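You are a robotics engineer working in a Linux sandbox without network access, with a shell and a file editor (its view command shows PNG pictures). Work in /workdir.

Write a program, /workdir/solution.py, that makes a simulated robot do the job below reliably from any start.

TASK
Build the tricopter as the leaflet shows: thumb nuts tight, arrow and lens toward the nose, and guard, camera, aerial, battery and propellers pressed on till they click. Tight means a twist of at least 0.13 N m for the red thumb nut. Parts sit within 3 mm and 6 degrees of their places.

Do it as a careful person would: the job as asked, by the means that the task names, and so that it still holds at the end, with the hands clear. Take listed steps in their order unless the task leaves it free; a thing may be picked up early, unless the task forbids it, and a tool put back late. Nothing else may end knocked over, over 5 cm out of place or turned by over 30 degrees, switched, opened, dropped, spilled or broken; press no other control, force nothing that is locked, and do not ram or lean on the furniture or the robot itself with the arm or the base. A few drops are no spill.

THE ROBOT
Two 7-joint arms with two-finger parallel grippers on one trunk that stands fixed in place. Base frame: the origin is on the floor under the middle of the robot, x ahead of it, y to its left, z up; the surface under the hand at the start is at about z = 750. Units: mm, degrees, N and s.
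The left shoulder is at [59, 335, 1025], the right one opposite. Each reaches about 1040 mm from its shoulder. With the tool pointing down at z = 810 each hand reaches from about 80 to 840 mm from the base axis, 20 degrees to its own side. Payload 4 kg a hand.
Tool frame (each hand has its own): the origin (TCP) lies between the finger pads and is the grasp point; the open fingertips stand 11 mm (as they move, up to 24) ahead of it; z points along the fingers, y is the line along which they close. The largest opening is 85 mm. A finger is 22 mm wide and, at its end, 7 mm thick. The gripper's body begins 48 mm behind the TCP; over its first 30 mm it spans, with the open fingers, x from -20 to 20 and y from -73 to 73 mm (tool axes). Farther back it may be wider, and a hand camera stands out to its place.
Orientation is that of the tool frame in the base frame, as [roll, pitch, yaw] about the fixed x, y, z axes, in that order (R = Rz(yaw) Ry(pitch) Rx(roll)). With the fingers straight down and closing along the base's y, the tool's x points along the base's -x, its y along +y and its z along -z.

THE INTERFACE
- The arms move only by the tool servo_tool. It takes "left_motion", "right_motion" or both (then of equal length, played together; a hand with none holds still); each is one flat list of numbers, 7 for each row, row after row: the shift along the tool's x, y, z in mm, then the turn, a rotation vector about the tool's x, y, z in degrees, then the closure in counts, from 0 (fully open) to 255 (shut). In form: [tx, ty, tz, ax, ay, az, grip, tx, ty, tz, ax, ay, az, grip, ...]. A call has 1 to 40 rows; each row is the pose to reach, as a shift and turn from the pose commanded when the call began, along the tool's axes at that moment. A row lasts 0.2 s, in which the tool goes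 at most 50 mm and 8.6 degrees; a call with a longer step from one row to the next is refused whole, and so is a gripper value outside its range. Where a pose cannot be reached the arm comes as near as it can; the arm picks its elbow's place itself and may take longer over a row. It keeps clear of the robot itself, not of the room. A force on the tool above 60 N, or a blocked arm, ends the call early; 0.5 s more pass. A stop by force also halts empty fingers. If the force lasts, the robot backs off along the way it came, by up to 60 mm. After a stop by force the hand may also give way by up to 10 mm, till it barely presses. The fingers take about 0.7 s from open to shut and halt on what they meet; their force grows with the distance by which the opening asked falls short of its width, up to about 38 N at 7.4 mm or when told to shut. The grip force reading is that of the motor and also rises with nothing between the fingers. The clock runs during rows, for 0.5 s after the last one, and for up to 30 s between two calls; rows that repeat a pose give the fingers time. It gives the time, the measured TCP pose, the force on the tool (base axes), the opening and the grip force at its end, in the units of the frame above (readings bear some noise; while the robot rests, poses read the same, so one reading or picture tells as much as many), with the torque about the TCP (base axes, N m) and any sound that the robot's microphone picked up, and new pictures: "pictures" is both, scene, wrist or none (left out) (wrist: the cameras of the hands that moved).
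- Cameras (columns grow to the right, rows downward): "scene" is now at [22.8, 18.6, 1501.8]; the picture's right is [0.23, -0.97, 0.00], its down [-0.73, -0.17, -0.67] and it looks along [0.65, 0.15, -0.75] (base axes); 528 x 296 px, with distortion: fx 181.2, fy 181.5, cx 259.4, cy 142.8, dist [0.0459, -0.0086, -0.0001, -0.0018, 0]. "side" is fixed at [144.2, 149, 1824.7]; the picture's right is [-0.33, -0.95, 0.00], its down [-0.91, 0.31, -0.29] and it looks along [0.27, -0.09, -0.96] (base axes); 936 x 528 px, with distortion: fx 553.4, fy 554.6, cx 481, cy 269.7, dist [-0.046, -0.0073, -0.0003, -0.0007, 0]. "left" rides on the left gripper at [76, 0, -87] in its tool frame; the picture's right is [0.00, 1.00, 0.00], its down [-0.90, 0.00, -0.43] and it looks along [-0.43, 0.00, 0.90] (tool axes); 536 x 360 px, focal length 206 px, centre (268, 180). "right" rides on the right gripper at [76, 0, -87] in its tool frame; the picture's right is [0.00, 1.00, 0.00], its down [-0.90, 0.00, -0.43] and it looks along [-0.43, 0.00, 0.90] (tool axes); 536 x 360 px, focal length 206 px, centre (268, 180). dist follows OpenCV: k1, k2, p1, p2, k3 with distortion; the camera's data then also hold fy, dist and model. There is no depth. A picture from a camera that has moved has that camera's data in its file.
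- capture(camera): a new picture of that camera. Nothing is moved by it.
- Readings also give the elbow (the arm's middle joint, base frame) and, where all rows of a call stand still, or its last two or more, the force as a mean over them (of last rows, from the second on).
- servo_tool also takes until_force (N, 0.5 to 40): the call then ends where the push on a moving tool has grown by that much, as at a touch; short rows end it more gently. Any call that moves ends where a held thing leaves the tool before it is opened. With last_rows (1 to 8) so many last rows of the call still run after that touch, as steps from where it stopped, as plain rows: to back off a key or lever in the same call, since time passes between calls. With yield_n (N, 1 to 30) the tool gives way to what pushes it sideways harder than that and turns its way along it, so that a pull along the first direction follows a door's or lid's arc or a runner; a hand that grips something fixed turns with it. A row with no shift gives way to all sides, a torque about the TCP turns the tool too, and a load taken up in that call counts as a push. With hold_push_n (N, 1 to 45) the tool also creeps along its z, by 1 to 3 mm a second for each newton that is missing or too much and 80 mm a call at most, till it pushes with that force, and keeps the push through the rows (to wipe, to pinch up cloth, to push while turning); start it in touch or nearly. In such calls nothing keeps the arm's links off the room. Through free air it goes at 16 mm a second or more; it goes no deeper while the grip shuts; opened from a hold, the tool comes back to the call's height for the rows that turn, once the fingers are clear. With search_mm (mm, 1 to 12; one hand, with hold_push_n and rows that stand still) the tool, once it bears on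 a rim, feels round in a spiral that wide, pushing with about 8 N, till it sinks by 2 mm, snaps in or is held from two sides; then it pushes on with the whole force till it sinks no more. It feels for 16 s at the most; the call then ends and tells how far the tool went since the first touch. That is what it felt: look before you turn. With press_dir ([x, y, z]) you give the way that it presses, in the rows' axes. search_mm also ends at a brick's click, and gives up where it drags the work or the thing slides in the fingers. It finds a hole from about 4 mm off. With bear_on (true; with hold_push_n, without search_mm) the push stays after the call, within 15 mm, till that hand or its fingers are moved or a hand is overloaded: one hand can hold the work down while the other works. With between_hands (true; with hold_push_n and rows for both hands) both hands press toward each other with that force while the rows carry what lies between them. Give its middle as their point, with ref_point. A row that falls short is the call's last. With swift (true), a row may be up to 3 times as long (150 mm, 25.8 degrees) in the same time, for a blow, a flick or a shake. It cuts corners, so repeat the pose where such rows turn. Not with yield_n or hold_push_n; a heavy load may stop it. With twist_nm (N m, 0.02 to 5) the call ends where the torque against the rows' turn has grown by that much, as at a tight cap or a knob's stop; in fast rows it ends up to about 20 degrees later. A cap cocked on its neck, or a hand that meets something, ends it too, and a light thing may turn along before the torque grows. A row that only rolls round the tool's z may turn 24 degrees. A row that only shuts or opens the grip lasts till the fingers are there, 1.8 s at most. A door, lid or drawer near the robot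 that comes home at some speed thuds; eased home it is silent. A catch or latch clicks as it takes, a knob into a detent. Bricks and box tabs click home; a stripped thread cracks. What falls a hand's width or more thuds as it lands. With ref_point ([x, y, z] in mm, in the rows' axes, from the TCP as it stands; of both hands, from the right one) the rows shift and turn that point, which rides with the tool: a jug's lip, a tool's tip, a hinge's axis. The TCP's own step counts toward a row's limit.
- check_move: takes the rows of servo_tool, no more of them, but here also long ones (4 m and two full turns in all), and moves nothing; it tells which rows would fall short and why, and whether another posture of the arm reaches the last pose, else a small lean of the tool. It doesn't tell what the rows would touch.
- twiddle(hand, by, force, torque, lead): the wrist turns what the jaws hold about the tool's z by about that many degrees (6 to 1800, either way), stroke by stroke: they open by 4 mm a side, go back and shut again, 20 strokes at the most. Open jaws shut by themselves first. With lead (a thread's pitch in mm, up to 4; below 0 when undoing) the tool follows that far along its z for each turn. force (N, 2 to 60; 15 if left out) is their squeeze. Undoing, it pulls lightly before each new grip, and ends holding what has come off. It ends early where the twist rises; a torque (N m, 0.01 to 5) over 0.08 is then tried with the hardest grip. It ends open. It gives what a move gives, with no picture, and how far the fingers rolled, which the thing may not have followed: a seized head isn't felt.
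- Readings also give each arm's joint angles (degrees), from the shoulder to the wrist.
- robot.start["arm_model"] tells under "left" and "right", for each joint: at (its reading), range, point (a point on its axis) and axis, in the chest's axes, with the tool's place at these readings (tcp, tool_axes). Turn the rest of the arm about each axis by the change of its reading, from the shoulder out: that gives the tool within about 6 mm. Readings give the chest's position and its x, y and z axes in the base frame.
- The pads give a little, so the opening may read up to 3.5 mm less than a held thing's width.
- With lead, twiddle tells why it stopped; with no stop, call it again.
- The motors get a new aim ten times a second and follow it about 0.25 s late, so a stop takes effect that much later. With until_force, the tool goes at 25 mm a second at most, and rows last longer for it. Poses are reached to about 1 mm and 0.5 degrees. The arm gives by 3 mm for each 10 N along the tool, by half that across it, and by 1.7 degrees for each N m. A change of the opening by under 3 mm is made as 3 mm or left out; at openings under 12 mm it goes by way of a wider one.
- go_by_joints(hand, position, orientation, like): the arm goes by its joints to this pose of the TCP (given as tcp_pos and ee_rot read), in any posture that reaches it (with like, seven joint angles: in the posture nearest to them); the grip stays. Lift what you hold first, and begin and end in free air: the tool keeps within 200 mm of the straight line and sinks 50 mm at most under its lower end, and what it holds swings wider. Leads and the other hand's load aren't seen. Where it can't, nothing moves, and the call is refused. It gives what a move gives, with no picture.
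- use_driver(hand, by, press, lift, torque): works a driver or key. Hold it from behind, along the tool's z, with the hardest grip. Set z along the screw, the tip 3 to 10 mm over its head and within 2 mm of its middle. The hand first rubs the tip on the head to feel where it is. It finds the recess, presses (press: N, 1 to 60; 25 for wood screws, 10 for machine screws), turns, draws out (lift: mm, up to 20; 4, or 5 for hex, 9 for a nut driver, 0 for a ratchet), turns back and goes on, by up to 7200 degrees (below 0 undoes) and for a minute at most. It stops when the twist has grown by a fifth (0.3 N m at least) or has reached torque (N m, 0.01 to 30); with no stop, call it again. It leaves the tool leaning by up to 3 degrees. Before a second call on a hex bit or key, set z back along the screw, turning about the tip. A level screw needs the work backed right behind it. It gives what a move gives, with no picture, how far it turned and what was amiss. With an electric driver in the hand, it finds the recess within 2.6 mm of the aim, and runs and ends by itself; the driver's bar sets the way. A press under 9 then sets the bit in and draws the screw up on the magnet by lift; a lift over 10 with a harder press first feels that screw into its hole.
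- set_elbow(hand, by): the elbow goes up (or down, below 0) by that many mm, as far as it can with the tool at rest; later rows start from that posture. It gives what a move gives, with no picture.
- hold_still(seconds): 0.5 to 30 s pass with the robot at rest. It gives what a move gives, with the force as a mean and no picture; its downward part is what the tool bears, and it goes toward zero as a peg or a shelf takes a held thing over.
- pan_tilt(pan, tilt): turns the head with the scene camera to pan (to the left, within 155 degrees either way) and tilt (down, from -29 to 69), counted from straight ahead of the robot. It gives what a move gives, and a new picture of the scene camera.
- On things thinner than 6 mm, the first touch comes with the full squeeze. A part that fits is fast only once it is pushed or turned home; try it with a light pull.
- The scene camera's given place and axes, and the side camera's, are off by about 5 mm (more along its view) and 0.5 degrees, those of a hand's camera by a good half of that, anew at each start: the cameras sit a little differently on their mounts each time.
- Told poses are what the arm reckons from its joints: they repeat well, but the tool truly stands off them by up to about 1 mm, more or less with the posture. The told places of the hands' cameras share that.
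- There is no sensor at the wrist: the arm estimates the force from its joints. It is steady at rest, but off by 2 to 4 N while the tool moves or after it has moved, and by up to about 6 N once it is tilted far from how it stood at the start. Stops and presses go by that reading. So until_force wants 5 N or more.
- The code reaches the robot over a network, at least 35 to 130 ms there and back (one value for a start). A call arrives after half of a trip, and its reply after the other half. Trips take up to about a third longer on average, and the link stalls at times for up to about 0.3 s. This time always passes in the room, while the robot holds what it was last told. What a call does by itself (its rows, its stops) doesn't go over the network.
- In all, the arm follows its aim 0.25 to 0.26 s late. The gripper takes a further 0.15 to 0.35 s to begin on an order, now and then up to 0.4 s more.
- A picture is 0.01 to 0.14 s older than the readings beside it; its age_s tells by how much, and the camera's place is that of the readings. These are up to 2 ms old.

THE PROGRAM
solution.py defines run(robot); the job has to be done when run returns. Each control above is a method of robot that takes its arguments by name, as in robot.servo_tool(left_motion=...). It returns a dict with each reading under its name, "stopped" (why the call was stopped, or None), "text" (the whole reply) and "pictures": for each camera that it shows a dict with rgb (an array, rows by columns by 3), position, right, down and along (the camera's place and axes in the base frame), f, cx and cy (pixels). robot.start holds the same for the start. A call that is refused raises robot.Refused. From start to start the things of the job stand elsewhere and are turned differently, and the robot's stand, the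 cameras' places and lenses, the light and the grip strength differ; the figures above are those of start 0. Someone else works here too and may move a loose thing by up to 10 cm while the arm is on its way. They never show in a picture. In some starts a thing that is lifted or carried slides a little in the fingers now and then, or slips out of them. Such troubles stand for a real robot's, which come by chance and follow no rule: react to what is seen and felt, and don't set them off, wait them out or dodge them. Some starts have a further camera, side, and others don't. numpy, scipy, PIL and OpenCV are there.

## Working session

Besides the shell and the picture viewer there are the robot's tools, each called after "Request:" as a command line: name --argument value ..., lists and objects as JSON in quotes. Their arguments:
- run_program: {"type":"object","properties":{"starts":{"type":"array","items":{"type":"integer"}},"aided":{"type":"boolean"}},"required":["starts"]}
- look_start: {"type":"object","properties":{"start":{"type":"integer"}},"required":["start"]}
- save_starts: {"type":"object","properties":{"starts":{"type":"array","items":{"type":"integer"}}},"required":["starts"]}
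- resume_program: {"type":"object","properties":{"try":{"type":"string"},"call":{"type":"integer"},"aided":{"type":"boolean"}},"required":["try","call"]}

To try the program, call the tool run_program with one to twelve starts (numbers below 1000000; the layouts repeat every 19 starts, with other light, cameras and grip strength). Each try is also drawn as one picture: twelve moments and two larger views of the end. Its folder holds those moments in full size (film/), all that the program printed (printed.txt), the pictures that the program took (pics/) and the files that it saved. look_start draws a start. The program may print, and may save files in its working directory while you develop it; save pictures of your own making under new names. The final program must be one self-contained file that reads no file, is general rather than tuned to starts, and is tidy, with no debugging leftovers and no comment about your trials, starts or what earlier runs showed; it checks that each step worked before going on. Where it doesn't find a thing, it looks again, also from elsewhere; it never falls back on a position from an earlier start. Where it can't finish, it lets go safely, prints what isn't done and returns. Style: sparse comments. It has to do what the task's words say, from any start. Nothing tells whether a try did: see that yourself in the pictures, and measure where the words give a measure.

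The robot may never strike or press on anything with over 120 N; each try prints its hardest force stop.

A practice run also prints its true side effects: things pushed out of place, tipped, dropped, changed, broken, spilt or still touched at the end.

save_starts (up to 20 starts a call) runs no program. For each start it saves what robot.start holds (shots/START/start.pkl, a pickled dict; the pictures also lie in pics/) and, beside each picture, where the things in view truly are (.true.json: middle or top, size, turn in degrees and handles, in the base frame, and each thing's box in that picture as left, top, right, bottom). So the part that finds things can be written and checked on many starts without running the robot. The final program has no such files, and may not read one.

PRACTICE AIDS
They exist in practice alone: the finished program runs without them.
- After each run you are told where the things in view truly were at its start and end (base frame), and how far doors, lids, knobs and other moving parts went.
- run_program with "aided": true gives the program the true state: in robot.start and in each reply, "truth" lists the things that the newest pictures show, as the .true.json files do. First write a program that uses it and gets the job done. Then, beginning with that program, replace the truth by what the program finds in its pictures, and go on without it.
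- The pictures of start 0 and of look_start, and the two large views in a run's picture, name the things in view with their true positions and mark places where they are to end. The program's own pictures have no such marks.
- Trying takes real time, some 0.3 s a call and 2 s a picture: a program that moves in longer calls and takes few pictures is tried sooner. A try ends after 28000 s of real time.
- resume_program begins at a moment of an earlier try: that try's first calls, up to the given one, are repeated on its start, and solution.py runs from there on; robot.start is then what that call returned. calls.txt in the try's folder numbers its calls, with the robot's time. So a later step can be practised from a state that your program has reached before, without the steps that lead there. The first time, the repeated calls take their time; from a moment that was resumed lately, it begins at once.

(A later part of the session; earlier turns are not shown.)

Request:
resume_program --try "010_start2" --call 164

```text
start 2: the program ran to its end; ended at 2749 s after 452 calls; force stops 0; side effects: none; picture: runs/015_start2/film.png
truly, at the start (base frame, mm): motor arm middle [547.0, 185.0, 768.0], turned 173.0 degrees; motor arm middle [487.0, 314.0, 768.0], turned -73.0 degrees; motor arm middle [413.0, 197.0, 768.0], turned -18.0 degrees; clamp plate middle [607.0, 363.0, 756.0], turned 180.0 degrees; damper sleeve middle [457.0, 8.0, 756.0], turned 167.0 degrees; damper sleeve middle [711.0, -124.0, 756.0], turned 140.0 degrees; damper sleeve middle [602.0, 268.0, 756.0], turned -66.0 degrees; damper sleeve middle [719.0, -196.0, 756.0], turned 25.0 degrees; flight board middle [651.0, -85.0, 764.0], turned -110.0 degrees; red thumb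 nut middle [418.0, 318.0, 757.0], turned -101.0 degrees; red thumb nut middle [681.0, 259.0, 757.0], turned -113.0 degrees; red thumb nut middle [694.0, 356.0, 757.0], turned 141.0 degrees; board guard middle [649.0, -208.0, 760.0], turned 176.0 degrees; small camera middle [808.0, -249.0, 760.0], turned 123.0 degrees; flight battery middle [564.0, -129.0, 759.0], turned -79.0 degrees; stub aerial middle [636.0, -11.0, 756.0], turned 82.0 degrees
truly, at the end (base frame, mm): motor arm middle [486.0, 80.0, 769.0], turned 180.0 degrees; motor arm middle [550.0, 145.0, 768.0], turned 91.0 degrees; motor arm middle [552.0, 15.0, 768.0], turned -89.0 degrees; clamp plate middle [543.0, 80.0, 768.0], turned -90.0 degrees; damper sleeve middle [625.0, 64.0, 760.0], turned -177.0 degrees; damper sleeve middle [593.0, 96.0, 760.0], turned -97.0 degrees; damper sleeve middle [625.0, 96.0, 760.0], turned -97.0 degrees; damper sleeve middle [593.0, 64.0, 760.0], turned 12.0 degrees; flight board middle [609.0, 80.0, 770.0], turned -90.0 degrees; red thumb nut middle [514.0, 80.0, 775.0], turned -4.0 degrees; red thumb nut middle [551.0, 43.0, 773.0], turned 131.0 degrees; red thumb nut middle [551.0, 117.0, 774.0], turned -85.0 degrees; board guard middle [609.0, 80.0, 778.0], turned -180.0 degrees; small camera middle [663.0, 80.0, 765.0], turned -90.0 degrees; flight battery middle [554.0, 80.0, 775.0], turned 90.0 degrees; stub aerial middle [515.0, 48.0, 773.0], turned 75.0 degrees
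no way to take the propeller
no way to take the propeller
no way to take the propeller
no way to take the propeller
no way to take the propeller
no way to take the propeller
no way to take the propeller
no way to take the propeller
no way to take the propeller
no way to take the propeller
no way to take the propeller
no way to take the propeller
no way to take the propeller
no way to take the propeller
no way to take the propeller
no way to take the propeller
no way to take the propeller
no way to take the propeller
no way to take the propeller
no way to take the propeller
no way to take the propeller
no way to take the propeller
no way to take the propeller
no way to take the propeller
no way to take the propeller
no way to take the propeller
not done: right propeller
```

```bash
cd /workdir; cat runs/015_start2/log.txt | cut -c1-260 | grep -v -e CHECK | head -150
```

```text
[164 984s] resumed /workdir/runs/010_start2/state_984.3_0_0.pkl 984.3
[164 984s] fetch aerial left cost 4.6 tip [-3.  0. 22.] at [632.9  -30.04 756.5 ]
[166 997s] relocate aerial [0.85] 0.9 moved [ 0.22 -0.78 -0.16] -0.2 z 756.34
[169 1001s]  shut: op 12.8 of 13.2 err [ 0.52 -0.61  0.41] f [-0.1 -0.8  0.3] 39.3
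[169 1001s]  taken 0.85 0.83 49 [-0.39 -0.3   0.01 -0.02  0.    0.07]
[171 1010s]  hold 0.68 49 [-0.05 -0.13 -0.02 -0.01 -0.    0.04] free 0.69 [ -5.38  -0.01   8.33  -0.15 -14.89   0.11] op 12.8
[173 1014s]  set down [ 0.47 -0.38 -0.08] None [-1.   0.   2.7]
[175 1018s] relocate aerial [0.38, 0.37, 0.32] 0.53 moved [ 0.73 -0.32 -0.01] 0.3 z 749.99
[175 1018s] fetch aerial left cost 0.2 tip [ 0.  0. 23.] at [ 410.73 -100.32  749.99]
[176 1026s] relocate aerial [0.82] 0.84 moved [ 0.03  0.78 -0.07] -0.1 z 749.92
[179 1031s]  shut: op 12.8 of 13.2 err [-0.56 -0.02  0.38] f [-0.6 -1.4  0.4] 39.6
[179 1031s]  taken 0.82 0.68 40 [-0.39  0.03 -0.   -0.02 -0.01  0.  ]
[180 1035s]  hold 0.67 40 [ 0.06  0.04  0.04 -0.01 -0.01  0.  ] free 0.76 [ 0.68  0.01  1.52  0.08  2.86 -0.01] op 12.8
[180 1035s]  frame 0.79 324 [ 0.59  0.56 -0.25  0.05 -0.09 -0.23] [0.14 0.22 0.3  0.16]
[180 1035s]  off [1.   0.35 0.29] [ 0.3  -0.23 -0.48]
[181 1037s]  hold 0.74 40 [-0.01  0.02 -0.03 -0.03  0.02  0.  ] free 0.81 [ 0.87 -0.01  2.01  0.01  4.18 -0.01] op 12.8
[181 1037s]  frame 0.8 327 [ 0.03  0.24 -0.1   0.05 -0.11 -0.05] [0.14 0.22 0.3  0.16]
[181 1037s]  off [ 0.75  0.09 -0.65] [-0.17  0.28 -0.04]
[183 1042s]  insert aerial err [0.09 0.15 6.18] [-0.6 -0.9 -0.6] stopped in row 9 (left hand): the force on the tool changed  
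[184 1045s]  search err [-0.11  0.65  1.58] [-2.  -0.4  0. ] stopped in row 8 (left hand): it sank and bears again, or is held from two sides; the comm the left tool went since the first touch: [-0.4, 0.5, -4.9]
[185 1047s]  press 13.0 went [ 0.2 -0.5 -0.3] [-5.3  1.7 12.2]   False
[186 1051s]  press 26 went [ 0.3 -1.6 -5. ] [-7.  1. 24.]  heard: snap True
[186 1051s]  done aerial err [ 0.39 -1.45 -3.72] clicked True
[188 1055s]  seated 0.8 0.85 95 [-0.17 -0.2  -0.12 -0.11  0.25  0.03] [0.49 0.69 1.28]
[193 1078s] examine camera [(0.77, array([ 1.27, -0.38, -0.37]), 92, 0)]
[193 1078s] fetch camera right cost 2.4 tip [3. 0. 6.] at [ 811.85 -246.22  749.6 ]
[194 1090s] relocate camera [0.78] 0.81 moved [0.03 0.05 0.04] -0.1 z 749.65
[197 1095s]  shut: op 18.8 of 18.2 err [-0.08  0.21  0.68] f [-2.2  1.   1.2] 39.5
[197 1095s]  taken 0.89 1.0 99 [ 0.17 -0.21  0.08 -0.06  0.02  0.04]
[198 1102s]  hold 0.93 99 [-0.06 -0.01  0.15 -0.01  0.04  0.07] free 0.98 [-4.43 -0.04  3.58 -0.08 -4.82 -0.04] op 18.8
[200 1106s]  set down [ 0.33  0.03 -0.56] None [-0.2  0.3  4.1]
[202 1110s] relocate camera [0.79] 0.85 moved [ 0.57  0.37 -0.08] -0.7 z 749.92
[202 1110s] fetch camera left cost 0.4 tip [0. 0. 9.] at [ 481.6  -134.73  749.92]
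[204 1118s] relocate camera [0.91] 0.92 moved [-0.6  -0.98  0.1 ] 0.2 z 750.01
[207 1123s]  shut: op 19.2 of 18.2 err [ 0.9  -0.18  0.29] f [-1.  -1.6  0.4] 40.1
[207 1123s]  taken 0.94 1.0 76 [-0.34 -0.43 -0.02 -0.1   0.01 -0.29]
[208 1129s]  hold 0.9 76 [-0.03 -0.1  -0.23 -0.02  0.02 -0.07] free 0.94 [ 1.33 -0.14 -1.73 -0.45  1.09 -0.26] op 18.8
[208 1129s]  frame 0.93 50 [-0.43 -0.14 -0.09  0.    0.    0.04] [0.43 0.33 0.4  0.23]
[208 1129s]  off [-0.6  -0.27 -1.71] [-0.15  0.36  0.18]
[209 1131s]  hold 0.93 75 [ 0.04 -0.05 -0.15 -0.01 -0.   -0.04] free 0.93 [ 1.37 -0.11 -1.57 -0.42  1.1  -0.11] op 18.8
[209 1131s]  frame 0.94 51 [-0.25 -0.04 -0.07 -0.    0.01 -0.06] [0.41 0.3  0.39 0.22]
[209 1131s]  off [-0.24  0.24  0.19] [-0.14 -0.17  0.09]
[211 1136s]  insert camera err [ 0.33 -0.38  1.83] [-2.4 -0.9  3.9]  
[212 1138s]  press 13.0 went [ 0.2 -0.2 -0.2] [-6.8  0.  13.7]   False
[213 1142s]  press 26 went [-0.4 -0.3 -1.1] [-12.9   2.2  29.6]  heard: snap True
[213 1142s]  done camera err [ 0.13 -0.88  0.53] clicked True
[215 1146s]  seated 0.98 1.0 117 [ 0.22  0.2   0.75  0.53 -0.36  0.23] [0.57 0.42 0.89]
[215 1146s] fetch battery left cost 2.4 tip [-12.   0.  11.] at [ 564.18 -128.14  750.22]
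[216 1155s] relocate battery [0.92] 0.92 moved [-0.38 -0.96 -0.03] -1.1 z 750.19
[219 1159s]  shut: op 28.0 of 27.4 err [ 0.67  0.23 -0.12] f [-1.1 -1.1  0.7] 39.9
[219 1159s]  taken 0.57 1.0 121 [-0.07 -0.03  0.01 -0.02  0.    0.1 ]
[221 1170s]  hold 0.69 119 [-0.13  0.11  0.04  0.03 -0.01 -0.08] free 0.84 [-0.2   0.21  0.72  0.1   2.62 -0.33] op 28.0
[221 1170s]  frame 0.86 242 [ 0.5  -0.12  0.25 -0.01 -0.04 -0.02] [0.1  0.16 0.26 0.11]
[221 1170s]  off [ 1.89  0.07 -0.71] [ 0.03  2.57 -0.28]
[222 1172s]  hold 0.84 122 [-0.01  0.03  0.   -0.01 -0.01 -0.  ] free 0.84 [-0.06  0.07  0.05 -0.32 -0.06 -0.18] op 28.0
[222 1172s]  frame 0.83 225 [-0.11  0.17  0.06 -0.02 -0.04 -0.01] [0.11 0.16 0.27 0.12]
[222 1172s]  off [ 0.19 -0.1   0.57] [ 0.04  0.02 -0.26]
[224 1176s]  insert battery err [ 0.48 -0.1   8.02] [-1.4 -1.6  0.2] stopped in row 8 (left hand): the force on the tool changed  
[225 1188s]  search err [1.18 1.1  3.22] [-2.3 -2.2  0.4] stopped in row 8 (left hand): it sank and bears again, or is held from two sides; the comm the left tool went since the first touch: [0.6, 1.1, -4.7]
[226 1191s]  press 13.0 went [ 0.1  0.  -0.1] [-1.9 -2.4  0.1] stopped in row 10 (left hand): the force on the tool changed  False
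[227 1194s]  press 26 went [ 0.  -0.3 -0.8] [-6.5  0.4 17.5]   False
[227 1194s]  done battery err [1.28 0.8  2.32] clicked False
[229 1199s]  seated 0.84 1.0 170 [ 0.35  0.38  4.   -0.4   4.44  0.09] [0.64 0.42 0.69]
[230 1203s]  seated 0.91 1.0 164 [ 0.52  0.16  4.45 -0.9   3.49 -0.46] [0.42 0.47 0.72]
[231 1208s]  seated 0.85 1.0 171 [ 1.15  0.3   3.5  -0.6   1.88 -0.82] [0.52 0.41 0.75]
[233 1217s]  seated 0.77 0.95 162 [ 0.23 -0.27  2.73 -1.    1.5   1.26] [0.46 0.49 0.71]
[236 1225s]  press 19.0 went [ 0.4 -0.4 -0.6] [-3.8  0.6 14.4]   False
[237 1229s]  press 38 went [-0.1 -0.5 -4.6] [-13.1   4.2  36. ]  heard: snap True
[238 1231s] fetch propeller right cost 2.2 tip [-3.  0.  6.] at [ 516.79 -270.02  749.74]
[242 1250s] relocate propeller [0.89] 0.89 moved [-0.05 -0.53  0.11] -0.2 z 749.85
[245 1255s]  shut: op 12.8 of 12.8 err [-0.12 -0.12 -0.32] f [-2.1  0.8  1.9] 40.4
[245 1255s]  taken 0.78 0.98 93 [ 0.19 -0.03  0.   -0.01 -0.    0.11]
[247 1264s]  hold 0.72 94 [ 0.07  0.05  0.18  0.02  0.03 -0.14] free 0.77 [-0.35  0.03  0.64  0.39  0.41 -0.08] op 12.8
[247 1264s]  arm 0.94 8 [-0.08  0.19 -0.   -0.    0.    0.14] [0.88 0.68 0.5  0.2  0.2  0.52]
[247 1264s]  off [-0.25 -0.25 -0.24] [ 0.01 -0.18 -0.18]
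[249 1269s]  insert left propeller err [-0.12  0.38  1.96] [-0.1 -0.1  5.9]  
[250 1271s]  press 13.0 went [ 0.2  0.1 -0.2] [-2.5 -2.  15.6]   False
[251 1275s]  press 26 went [ 0.4  0.8 -3. ] [-5.  -4.7 25.9]  heard: snap True
[251 1275s]  done left propeller err [ 0.48  1.28 -1.24] clicked True
[253 1279s]  seated 0.88 1.0 142 [-0.35  0.05  0.09 -0.39 -0.35  0.19] [0.21 0.48 1.14]
[253 1279s] fetch propeller right cost 2.6 tip [9. 0. 3.] at [417.35  99.81 749.54]
[254 1285s] relocate propeller [0.71] 0.74 moved [ 0.57  0.79 -0.05] 0.0 z 749.49
[257 1290s]  shut: op 12.8 of 12.8 err [-0.65 -0.36  0.01] f [-1.5  0.6  1.9] 40.3
[257 1290s]  taken 0.6 0.97 96 [-0.09 -0.08  0.02 -0.01  0.03 -0.01]
[258 1294s]  hold 0.66 95 [ 0.05  0.03  0.07 -0.01  0.04 -0.02] free 0.76 [ 0.29 -0.16 -0.1  -0.75  1.01  0.46] op 12.8
[258 1294s]  arm 0.74 153 [ 0.4   0.15 -0.18  0.   -0.04 -0.11] [0.32 0.4  0.45 0.2  0.19 0.26]
[258 1294s]  off [-0.07 -0.17 -0.21] [ 0.08  0.12 -0.11]
[260 1298s]  insert tail propeller err [0.21 0.04 1.78] [-2.  -0.2  6.9]  
[261 1301s]  press 13.0 went [ 0.   0.2 -0.3] [-3.1 -1.7 18.1]   False
[262 1305s]  press 26 went [ 0.5  0.9 -1.3] [-8.4 -8.  36.2]  heard: snap True
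[262 1305s]  done tail propeller err [0.71 1.14 0.18] clicked True
[264 1309s]  seated 0.87 1.0 139 [ 0.06 -0.13  0.18 -1.   -0.55 -0.06] [0.53 0.22 1.  ]
[264 1309s] TROUBLE Trouble no way to take the propeller
[278 1363s] stock propeller [(0.72, 543.0, -56.0, 749.0, 169)]
[278 1363s] TROUBLE Trouble no way to take the propeller
[292 1420s] stock propeller [(0.77, 543.0, -56.0, 749.0, 169)]
[292 1420s] TROUBLE Trouble no way to take the propeller
[306 1476s] stock propeller [(0.74, 543.0, -56.0, 749.0, 168)]
[306 1476s] TROUBLE Trouble no way to take the propeller
[320 1530s] stock propeller [(0.76, 543.0, -56.0, 750.0, 169)]
[320 1530s] TROUBLE Trouble no way to take the propeller
[334 1586s] stock propeller [(0.72, 543.0, -56.0, 749.0, 169)]
[334 1586s] TROUBLE Trouble no way to take the propeller
[348 1643s] stock propeller [(0.76, 543.0, -56.0, 750.0, 169)]
[348 1643s] TROUBLE Trouble no way to take the propeller
[362 1701s] stock propeller [(0.73, 543.0, -56.0, 749.0, 168)]
[362 1701s] TROUBLE Trouble no way to take the propeller
[376 1757s] stock propeller [(0.76, 543.0, -56.0, 749.0, 168)]
[376 1757s] TROUBLE Trouble no way to take the propeller
[390 1813s] stock propeller [(0.73, 543.0, -55.0, 749.0, -11)]
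[390 1813s] TROUBLE Trouble no way to take the propeller
[404 1871s] stock propeller [(0.77, 543.0, -56.0, 750.0, 169)]
[404 1871s] TROUBLE Trouble no way to take the propeller
[418 1928s] stock propeller [(0.71, 543.0, -56.0, 750.0, 169)]
[418 1928s] TROUBLE Trouble no way to take the propeller
[432 1986s] stock propeller [(0.76, 543.0, -56.0, 749.0, 169)]
[432 1986s] TROUBLE Trouble no way to take the propeller
[446 2042s] stock propeller [(0.75, 543.0, -56.0, 749.0, 168)]
[446 2042s] TROUBLE Trouble no way to take the propeller
[460 2097s] stock propeller [(0.75, 543.0, -56.0, 750.0, 168)]
[460 2097s] TROUBLE Trouble no way to take the propeller
[474 2154s] stock propeller [(0.74, 543.0, -56.0, 750.0, 168)]
[474 2154s] TROUBLE Trouble no way to take the propeller
[488 2210s] stock propeller [(0.74, 543.0, -56.0, 750.0, 169)]
[488 2210s] TROUBLE Trouble no way to take the propeller
[502 2267s] stock propeller [(0.75, 544.0, -56.0, 749.0, 169)]
[502 2267s] TROUBLE Trouble no way to take the propeller
[516 2323s] stock propeller [(0.77, 543.0, -56.0, 749.0, 168)]
[516 2323s] TROUBLE Trouble no way to take the propeller
[530 2382s] stock propeller [(0.74, 543.0, -55.0, 749.0, 169)]
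[530 2382s] TROUBLE Trouble no way to take the propeller
[544 2441s] stock propeller [(0.75, 543.0, -56.0, 750.0, 168)]
[544 2441s] TROUBLE Trouble no way to take the propeller
[558 2500s] stock propeller [(0.74, 543.0, -56.0, 749.0, 168)]
[558 2500s] TROUBLE Trouble no way to take the propeller
[572 2558s] stock propeller [(0.75, 543.0, -56.0, 749.0, 168)]
[572 2558s] TROUBLE Trouble no way to take the propeller
[586 2617s] stock propeller [(0.74, 543.0, -56.0, 749.0, 168)]
[586 2617s] TROUBLE Trouble no way to take the propeller
[600 2675s] stock propeller [(0.76, 543.0, -56.0, 750.0, 169)]
[600 2675s] TROUBLE Trouble no way to take the propeller
[614 2733s] stock propeller [(0.71, 544.0, -56.0, 750.0, 168)]
[614 2733s] TROUBLE Trouble no way to take the propeller
```

```bash
cd /workdir; ls; wc -l src/* hooks.py; cat devopts.py; cat build.sh; tail -50 /tmp/p1.txt; echo ----; tail -50 /tmp/p2.txt
```

```text
ba0.py
ba1.py
build.sh
cal0.pkl
cal0_left.npy
cal1.pkl
dev.py
devopts.py
exp.py
exp_survey.py
found.pkl
fr.py
fr2.py
gr.py
gr2.py
hooks.py
jaws.pkl
lib0.py
ls_truth.py
mont.py
mount0.pkl
pics
pm.py
runs
shots
solution.py
src
src_v1
start0
sv.pkl
t1.py
t10.py
t11.py
t12.py
t2.py
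t3.py
t4.py
t5.py
t6.py
t7.py
t8.py
t9.py
truth.txt
util.py
vm.py
   95 src/a_geom.py
  118 src/b_shape.py
  299 src/c_parts.py
  203 src/d_vision.py
  186 src/e_search.py
  153 src/f_hand.py
  219 src/g_plan.py
  161 src/h_bench.py
  386 src/i_job.py
   72 hooks.py
 1892 total
OPT=dict(until=99,dump=1,call=164);OPT['from']='010_start2'
#!/bin/sh
cd /workdir
if [ "$1" = final ]; then cat src/[a-z]_*.py | grep -v '#DEV$' > solution.py
elif [ "$1" = exp ]; then cat src/[a-z]_*.py exp.py hooks.py > solution.py
else cat src/[a-z]_*.py hooks.py > solution.py; fi
python -c "import ast;ast.parse(open('solution.py').read())" && wc -l solution.py
0 14 mot r1.4, **SHIFT sleeve r0.5[560. 110.], mot r1.7, **SHIFT propeller r0.6[ 530. -190.], mot l2.6, cla l1.1, thu l1.5, thu l1.7, thu r1.8, sle r0.8, sle r0.9, sle r1.4, sle l1.5, boa r1.8, gua r2.5, **SHIFT aerial r4.6/45/-45[580. 130.], aer l0.5, **SHIFT camera r1.5/-15/-15[583. -94.], cam r0.5, bat l2.4, pro l1.0, pro r1.2, pro r0.9
1 13 mot l1.2, **SHIFT sleeve l0.5[570. 110.], mot l1.3, **SHIFT thumb nut l0.1[380. -40.], mot r2.2, cla l1.5, thu l1.5, thu l1.5, thu r1.8, sle r0.9, sle r1.1, sle l1.6, sle l1.4, boa r1.8, gua l2.8, **SHIFT aerial l4.3/45/-45[580. -70.], aer l0.2, cam r0.4, bat r3.5, pro r1.0, pro r1.1, pro l1.4
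2 15 mot l1.2, **SHIFT propeller l0.5[450. -90.], mot r1.6, **SHIFT propeller r1.0[ 440. -180.], mot l2.2, cla l1.2, thu l1.5, thu l1.5, thu l2.9, sle l0.8, sle l1.0, sle r1.6, sle r2.1/-15/-15, boa r1.6/-15/-15, gua r3.1, **SHIFT aerial l4.6/-45/45[480. 210.], aer l0.5, **SHIFT camera r3.0/-15/-15[441. -15.], cam l0.1, bat r2.4, pro r0.9, pro r1.0, pro l1.3
3 14 mot l1.3, mot l1.4, **SHIFT propeller l0.5[420. -30.], mot l3.0/15/15, cla l1.2, thu l1.5, thu l1.5, thu r1.9, sle r1.2, sle r1.6, sle r1.8/-15/-15, sle r1.9, boa r1.6/-15/-15, gua l2.7, **SHIFT aerial r4.6/45/-45[620. -10.], aer l0.2, cam l1.1, bat r3.0, pro r0.9, pro r1.0, pro r1.9/-15/-15
4 11 mot l1.5, mot l1.9, **SHIFT guard l0.2[620. -10.], mot r2.2, cla l2.4, thu l1.5, thu l1.6, thu l3.2, sle l0.9, sle l0.9, sle r1.5, sle r2.1/-15/-15, boa r2.1/-15/-15, gua l2.7, **SHIFT aerial l4.6/-60/30[ 400. -100.], aer l0.2, cam l1.1/-15/-15, bat l2.1, pro l0.8, pro r1.2, pro l2.3/-15/-15
5 18 mot l1.3, **SHIFT sleeve l0.6[460. -50.], mot r1.5, **SHIFT propeller r0.5[470. 190.], mot l2.3, cla l2.2, thu l1.5, thu l2.7, **SHIFT thumb nut l0.7/-15/-15[ 490. -170.], thu l1.5, sle l0.9, sle l1.9/-15/-15, sle r2.4/-15/-15, sle r3.7/-15/-15, boa r1.6/-15/-15, gua l3.6, **SHIFT aerial r2.9/-15/-15[436. -38.], **SHIFT aerial r4.8/45/-45[ 590. -160.], aer r0.5, cam l1.3, **SHIFT battery l3.0/-45/-45[ 480. -140.], bat l2.1, pro l0.8, pro l1.2, pro l3.6/-30/-30
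6 15 mot r1.4, **SHIFT thumb nut r0.1[490. 120.], mot l1.8, **SHIFT propeller r0.9[410. 170.], mot l2.0, cla l1.2, thu l1.5, thu l1.6, thu l1.7, sle l1.1, sle r1.2, sle l1.6, sle l2.1/-15/-15, boa r2.0, gua r2.5, **SHIFT aerial r4.3/45/-45[500. 180.], aer r0.4, cam r0.2, **SHIFT battery r1.4/-30/-30[510. 190.], bat l2.4, pro r1.2, pro r1.0, pro r1.1
7 17 mot l1.2, **SHIFT aerial l4.3/45/-45[ 630. -130.], mot r2.4, **SHIFT board r1.3[ 490. -120.], **SHIFT block under the board r0.9[588. -48.], mot l2.8/-15/-15, cla l2.1, thu l1.5, thu l1.5, thu l1.9, sle l1.5, sle r1.5, sle r1.8/-15/-15, sle l2.5/-15/-15, boa l1.7, gua l3.2, aer r0.5, cam r1.2/-15/-15, bat r2.1, pro r0.9, pro r0.9, pro r3.0/15/15
8 19 mot l1.2, mot l1.3, **SHIFT camera r0.4[435. 151.], mot r2.1, cla l3.9/15/15, thu l1.5, thu r2.0, thu l3.1, sle l0.9, sle l1.0, sle r1.3, sle r2.1/-15/-15, boa r2.1/-15/-15, gua r3.1, **SHIFT aerial r4.9/-45/45[400. -70.], aer r0.2, cam l1.2, bat r2.7, pro r0.9, pro r1.0, pro l1.2
----
9 13 mot l1.3, mot l1.8, mot r2.1, cla l2.0, thu l1.5, thu r1.8, thu l2.3, sle l1.1, sle r1.6, sle r2.1/-15/-15, sle l2.4/-15/-15, boa r1.9, gua r2.8, **SHIFT aerial r4.5/45/-45[480. 160.], aer r0.3, cam r1.1/-15/-15, bat r2.1, pro r0.9, pro r1.0, pro l1.2
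10 12 mot r1.2, mot r1.5, **SHIFT aerial l4.6/-45/45[430. 110.], mot r1.5, cla l1.5, thu l1.5, thu l1.7, thu l2.1, sle l0.9, sle l0.9, sle l1.1, sle l1.2, boa r1.8, gua l3.2, aer l0.2, cam r1.5, bat r2.2, pro r0.9, pro l2.1/-15/-15, **SHIFT propeller r4.0/-30/-30[600. 110.], pro l0.9
11 15 mot l1.5, mot l2.0, **SHIFT sleeve l0.5[410. -70.], mot r1.9, cla l2.0, thu l1.5, thu l2.8, **SHIFT thumb nut l0.7/-15/-15[ 590. -120.], thu r1.9, sle r1.2, sle l1.2, sle l0.9, sle r2.4/-15/-15, boa r2.1/-15/-15, gua r3.2, **SHIFT aerial r4.3/-45/45[400. -80.], aer r0.2, cam r1.1/-15/-15, bat r2.1, pro r0.9, pro r0.9, pro l1.3
12 15 mot l1.1, mot l1.5, **SHIFT propeller r0.9[410. 120.], mot r2.6, cla r1.7, thu l1.8, thu l1.5, thu l2.2, sle l0.9, sle l0.9, sle l1.1, sle r1.4, boa r1.5, gua r2.5, **SHIFT aerial l6.3/-45/45[480. 160.], aer r0.2, cam r1.2/-15/-15, bat r2.2, pro r0.9, pro r1.1, pro l1.3
13 15 mot l1.5, **SHIFT battery l0.1[420.  40.], mot l1.4, **SHIFT propeller r1.0[ 480. -130.], mot r2.1, cla l1.5, thu l1.5, thu l1.7, thu l2.9, sle l0.9, sle l0.9, sle l1.1, sle l1.3, boa r2.5/-15/-15, **SHIFT guard r0.3[490.  10.], gua l2.7, **SHIFT aerial r4.8/45/-45[610. -30.], aer l0.4, cam l0.4, bat l2.1, pro l0.9, pro l1.2, pro l1.7
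14 16 mot l1.3, mot l1.7, **SHIFT sleeve l0.5[490.  50.], mot l1.9, cla l1.2, thu r1.8, thu r1.5, thu l3.3, sle l1.1, sle l1.4, sle r2.2/-15/-15, sle r3.0/-15/-15, boa r1.6, gua r2.5, **SHIFT aerial r0.3[423. 112.], **SHIFT aerial l4.9/45/-45[560. 140.], aer l0.5, cam r0.7, **SHIFT battery r1.1/-30/-30[580. 150.], bat l2.4, pro l1.0, pro r2.2, pro r2.3
15 17 mot l1.2, mot l1.3, mot l2.3, cla l1.1, thu l1.5, thu l3.0, **SHIFT thumb nut l0.9/-15/-15[460. 140.], thu l1.5, sle l0.9, sle l1.8/-15/-15, sle r2.7/-15/-15, **SHIFT sleeve r2.4/-30/-30[460. -50.], sle l1.4, boa r1.9/-15/-15, **SHIFT guard r0.2[450. -40.], gua l2.8, **SHIFT aerial l0.2[467. 168.], **SHIFT aerial l4.3/45/-45[ 450. -170.], aer l0.2, cam l2.1/-15/-15, bat r3.3, pro r0.9, pro r1.0, pro l1.3
16 20 mot r1.2, mot l1.6, mot r2.4, cla l1.5, thu l1.5, thu r1.8, thu r1.5, sle r0.9, sle r1.0, sle r1.1, sle l1.6, boa r1.8, gua r2.8, **SHIFT aerial r2.5[598. -66.], **SHIFT aerial l4.6/-45/45[580. 130.], aer l0.5, cam r0.4, bat r2.1, pro l1.2, pro l0.9, pro l1.5
17 17 mot r1.2, mot l1.5, mot l1.6, cla l1.2, thu l1.5, thu r1.8, thu r2.1, sle l1.2, sle l1.1, sle r1.7, sle l2.4/-15/-15, boa r2.1, gua r2.5, **SHIFT aerial r5.9/-60/30[ 430. -100.], aer r0.2, cam r1.2, bat l2.6, pro r1.2, pro r0.9, pro r2.3/-15/-15
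18 18 mot l1.2, mot l1.5, **SHIFT thumb nut l0.2[460. 130.], mot l1.8, cla l2.1/-15/-15, thu l1.5, thu l1.6, thu r2.8, sle r0.9, sle r1.0, sle r1.2, sle l1.5, boa r1.9, gua l2.8, **SHIFT aerial r4.9/45/-45[510. 160.], aer l0.2, cam r0.4, bat r2.1, pro r1.0, pro r1.0, pro r2.6/15/15
```

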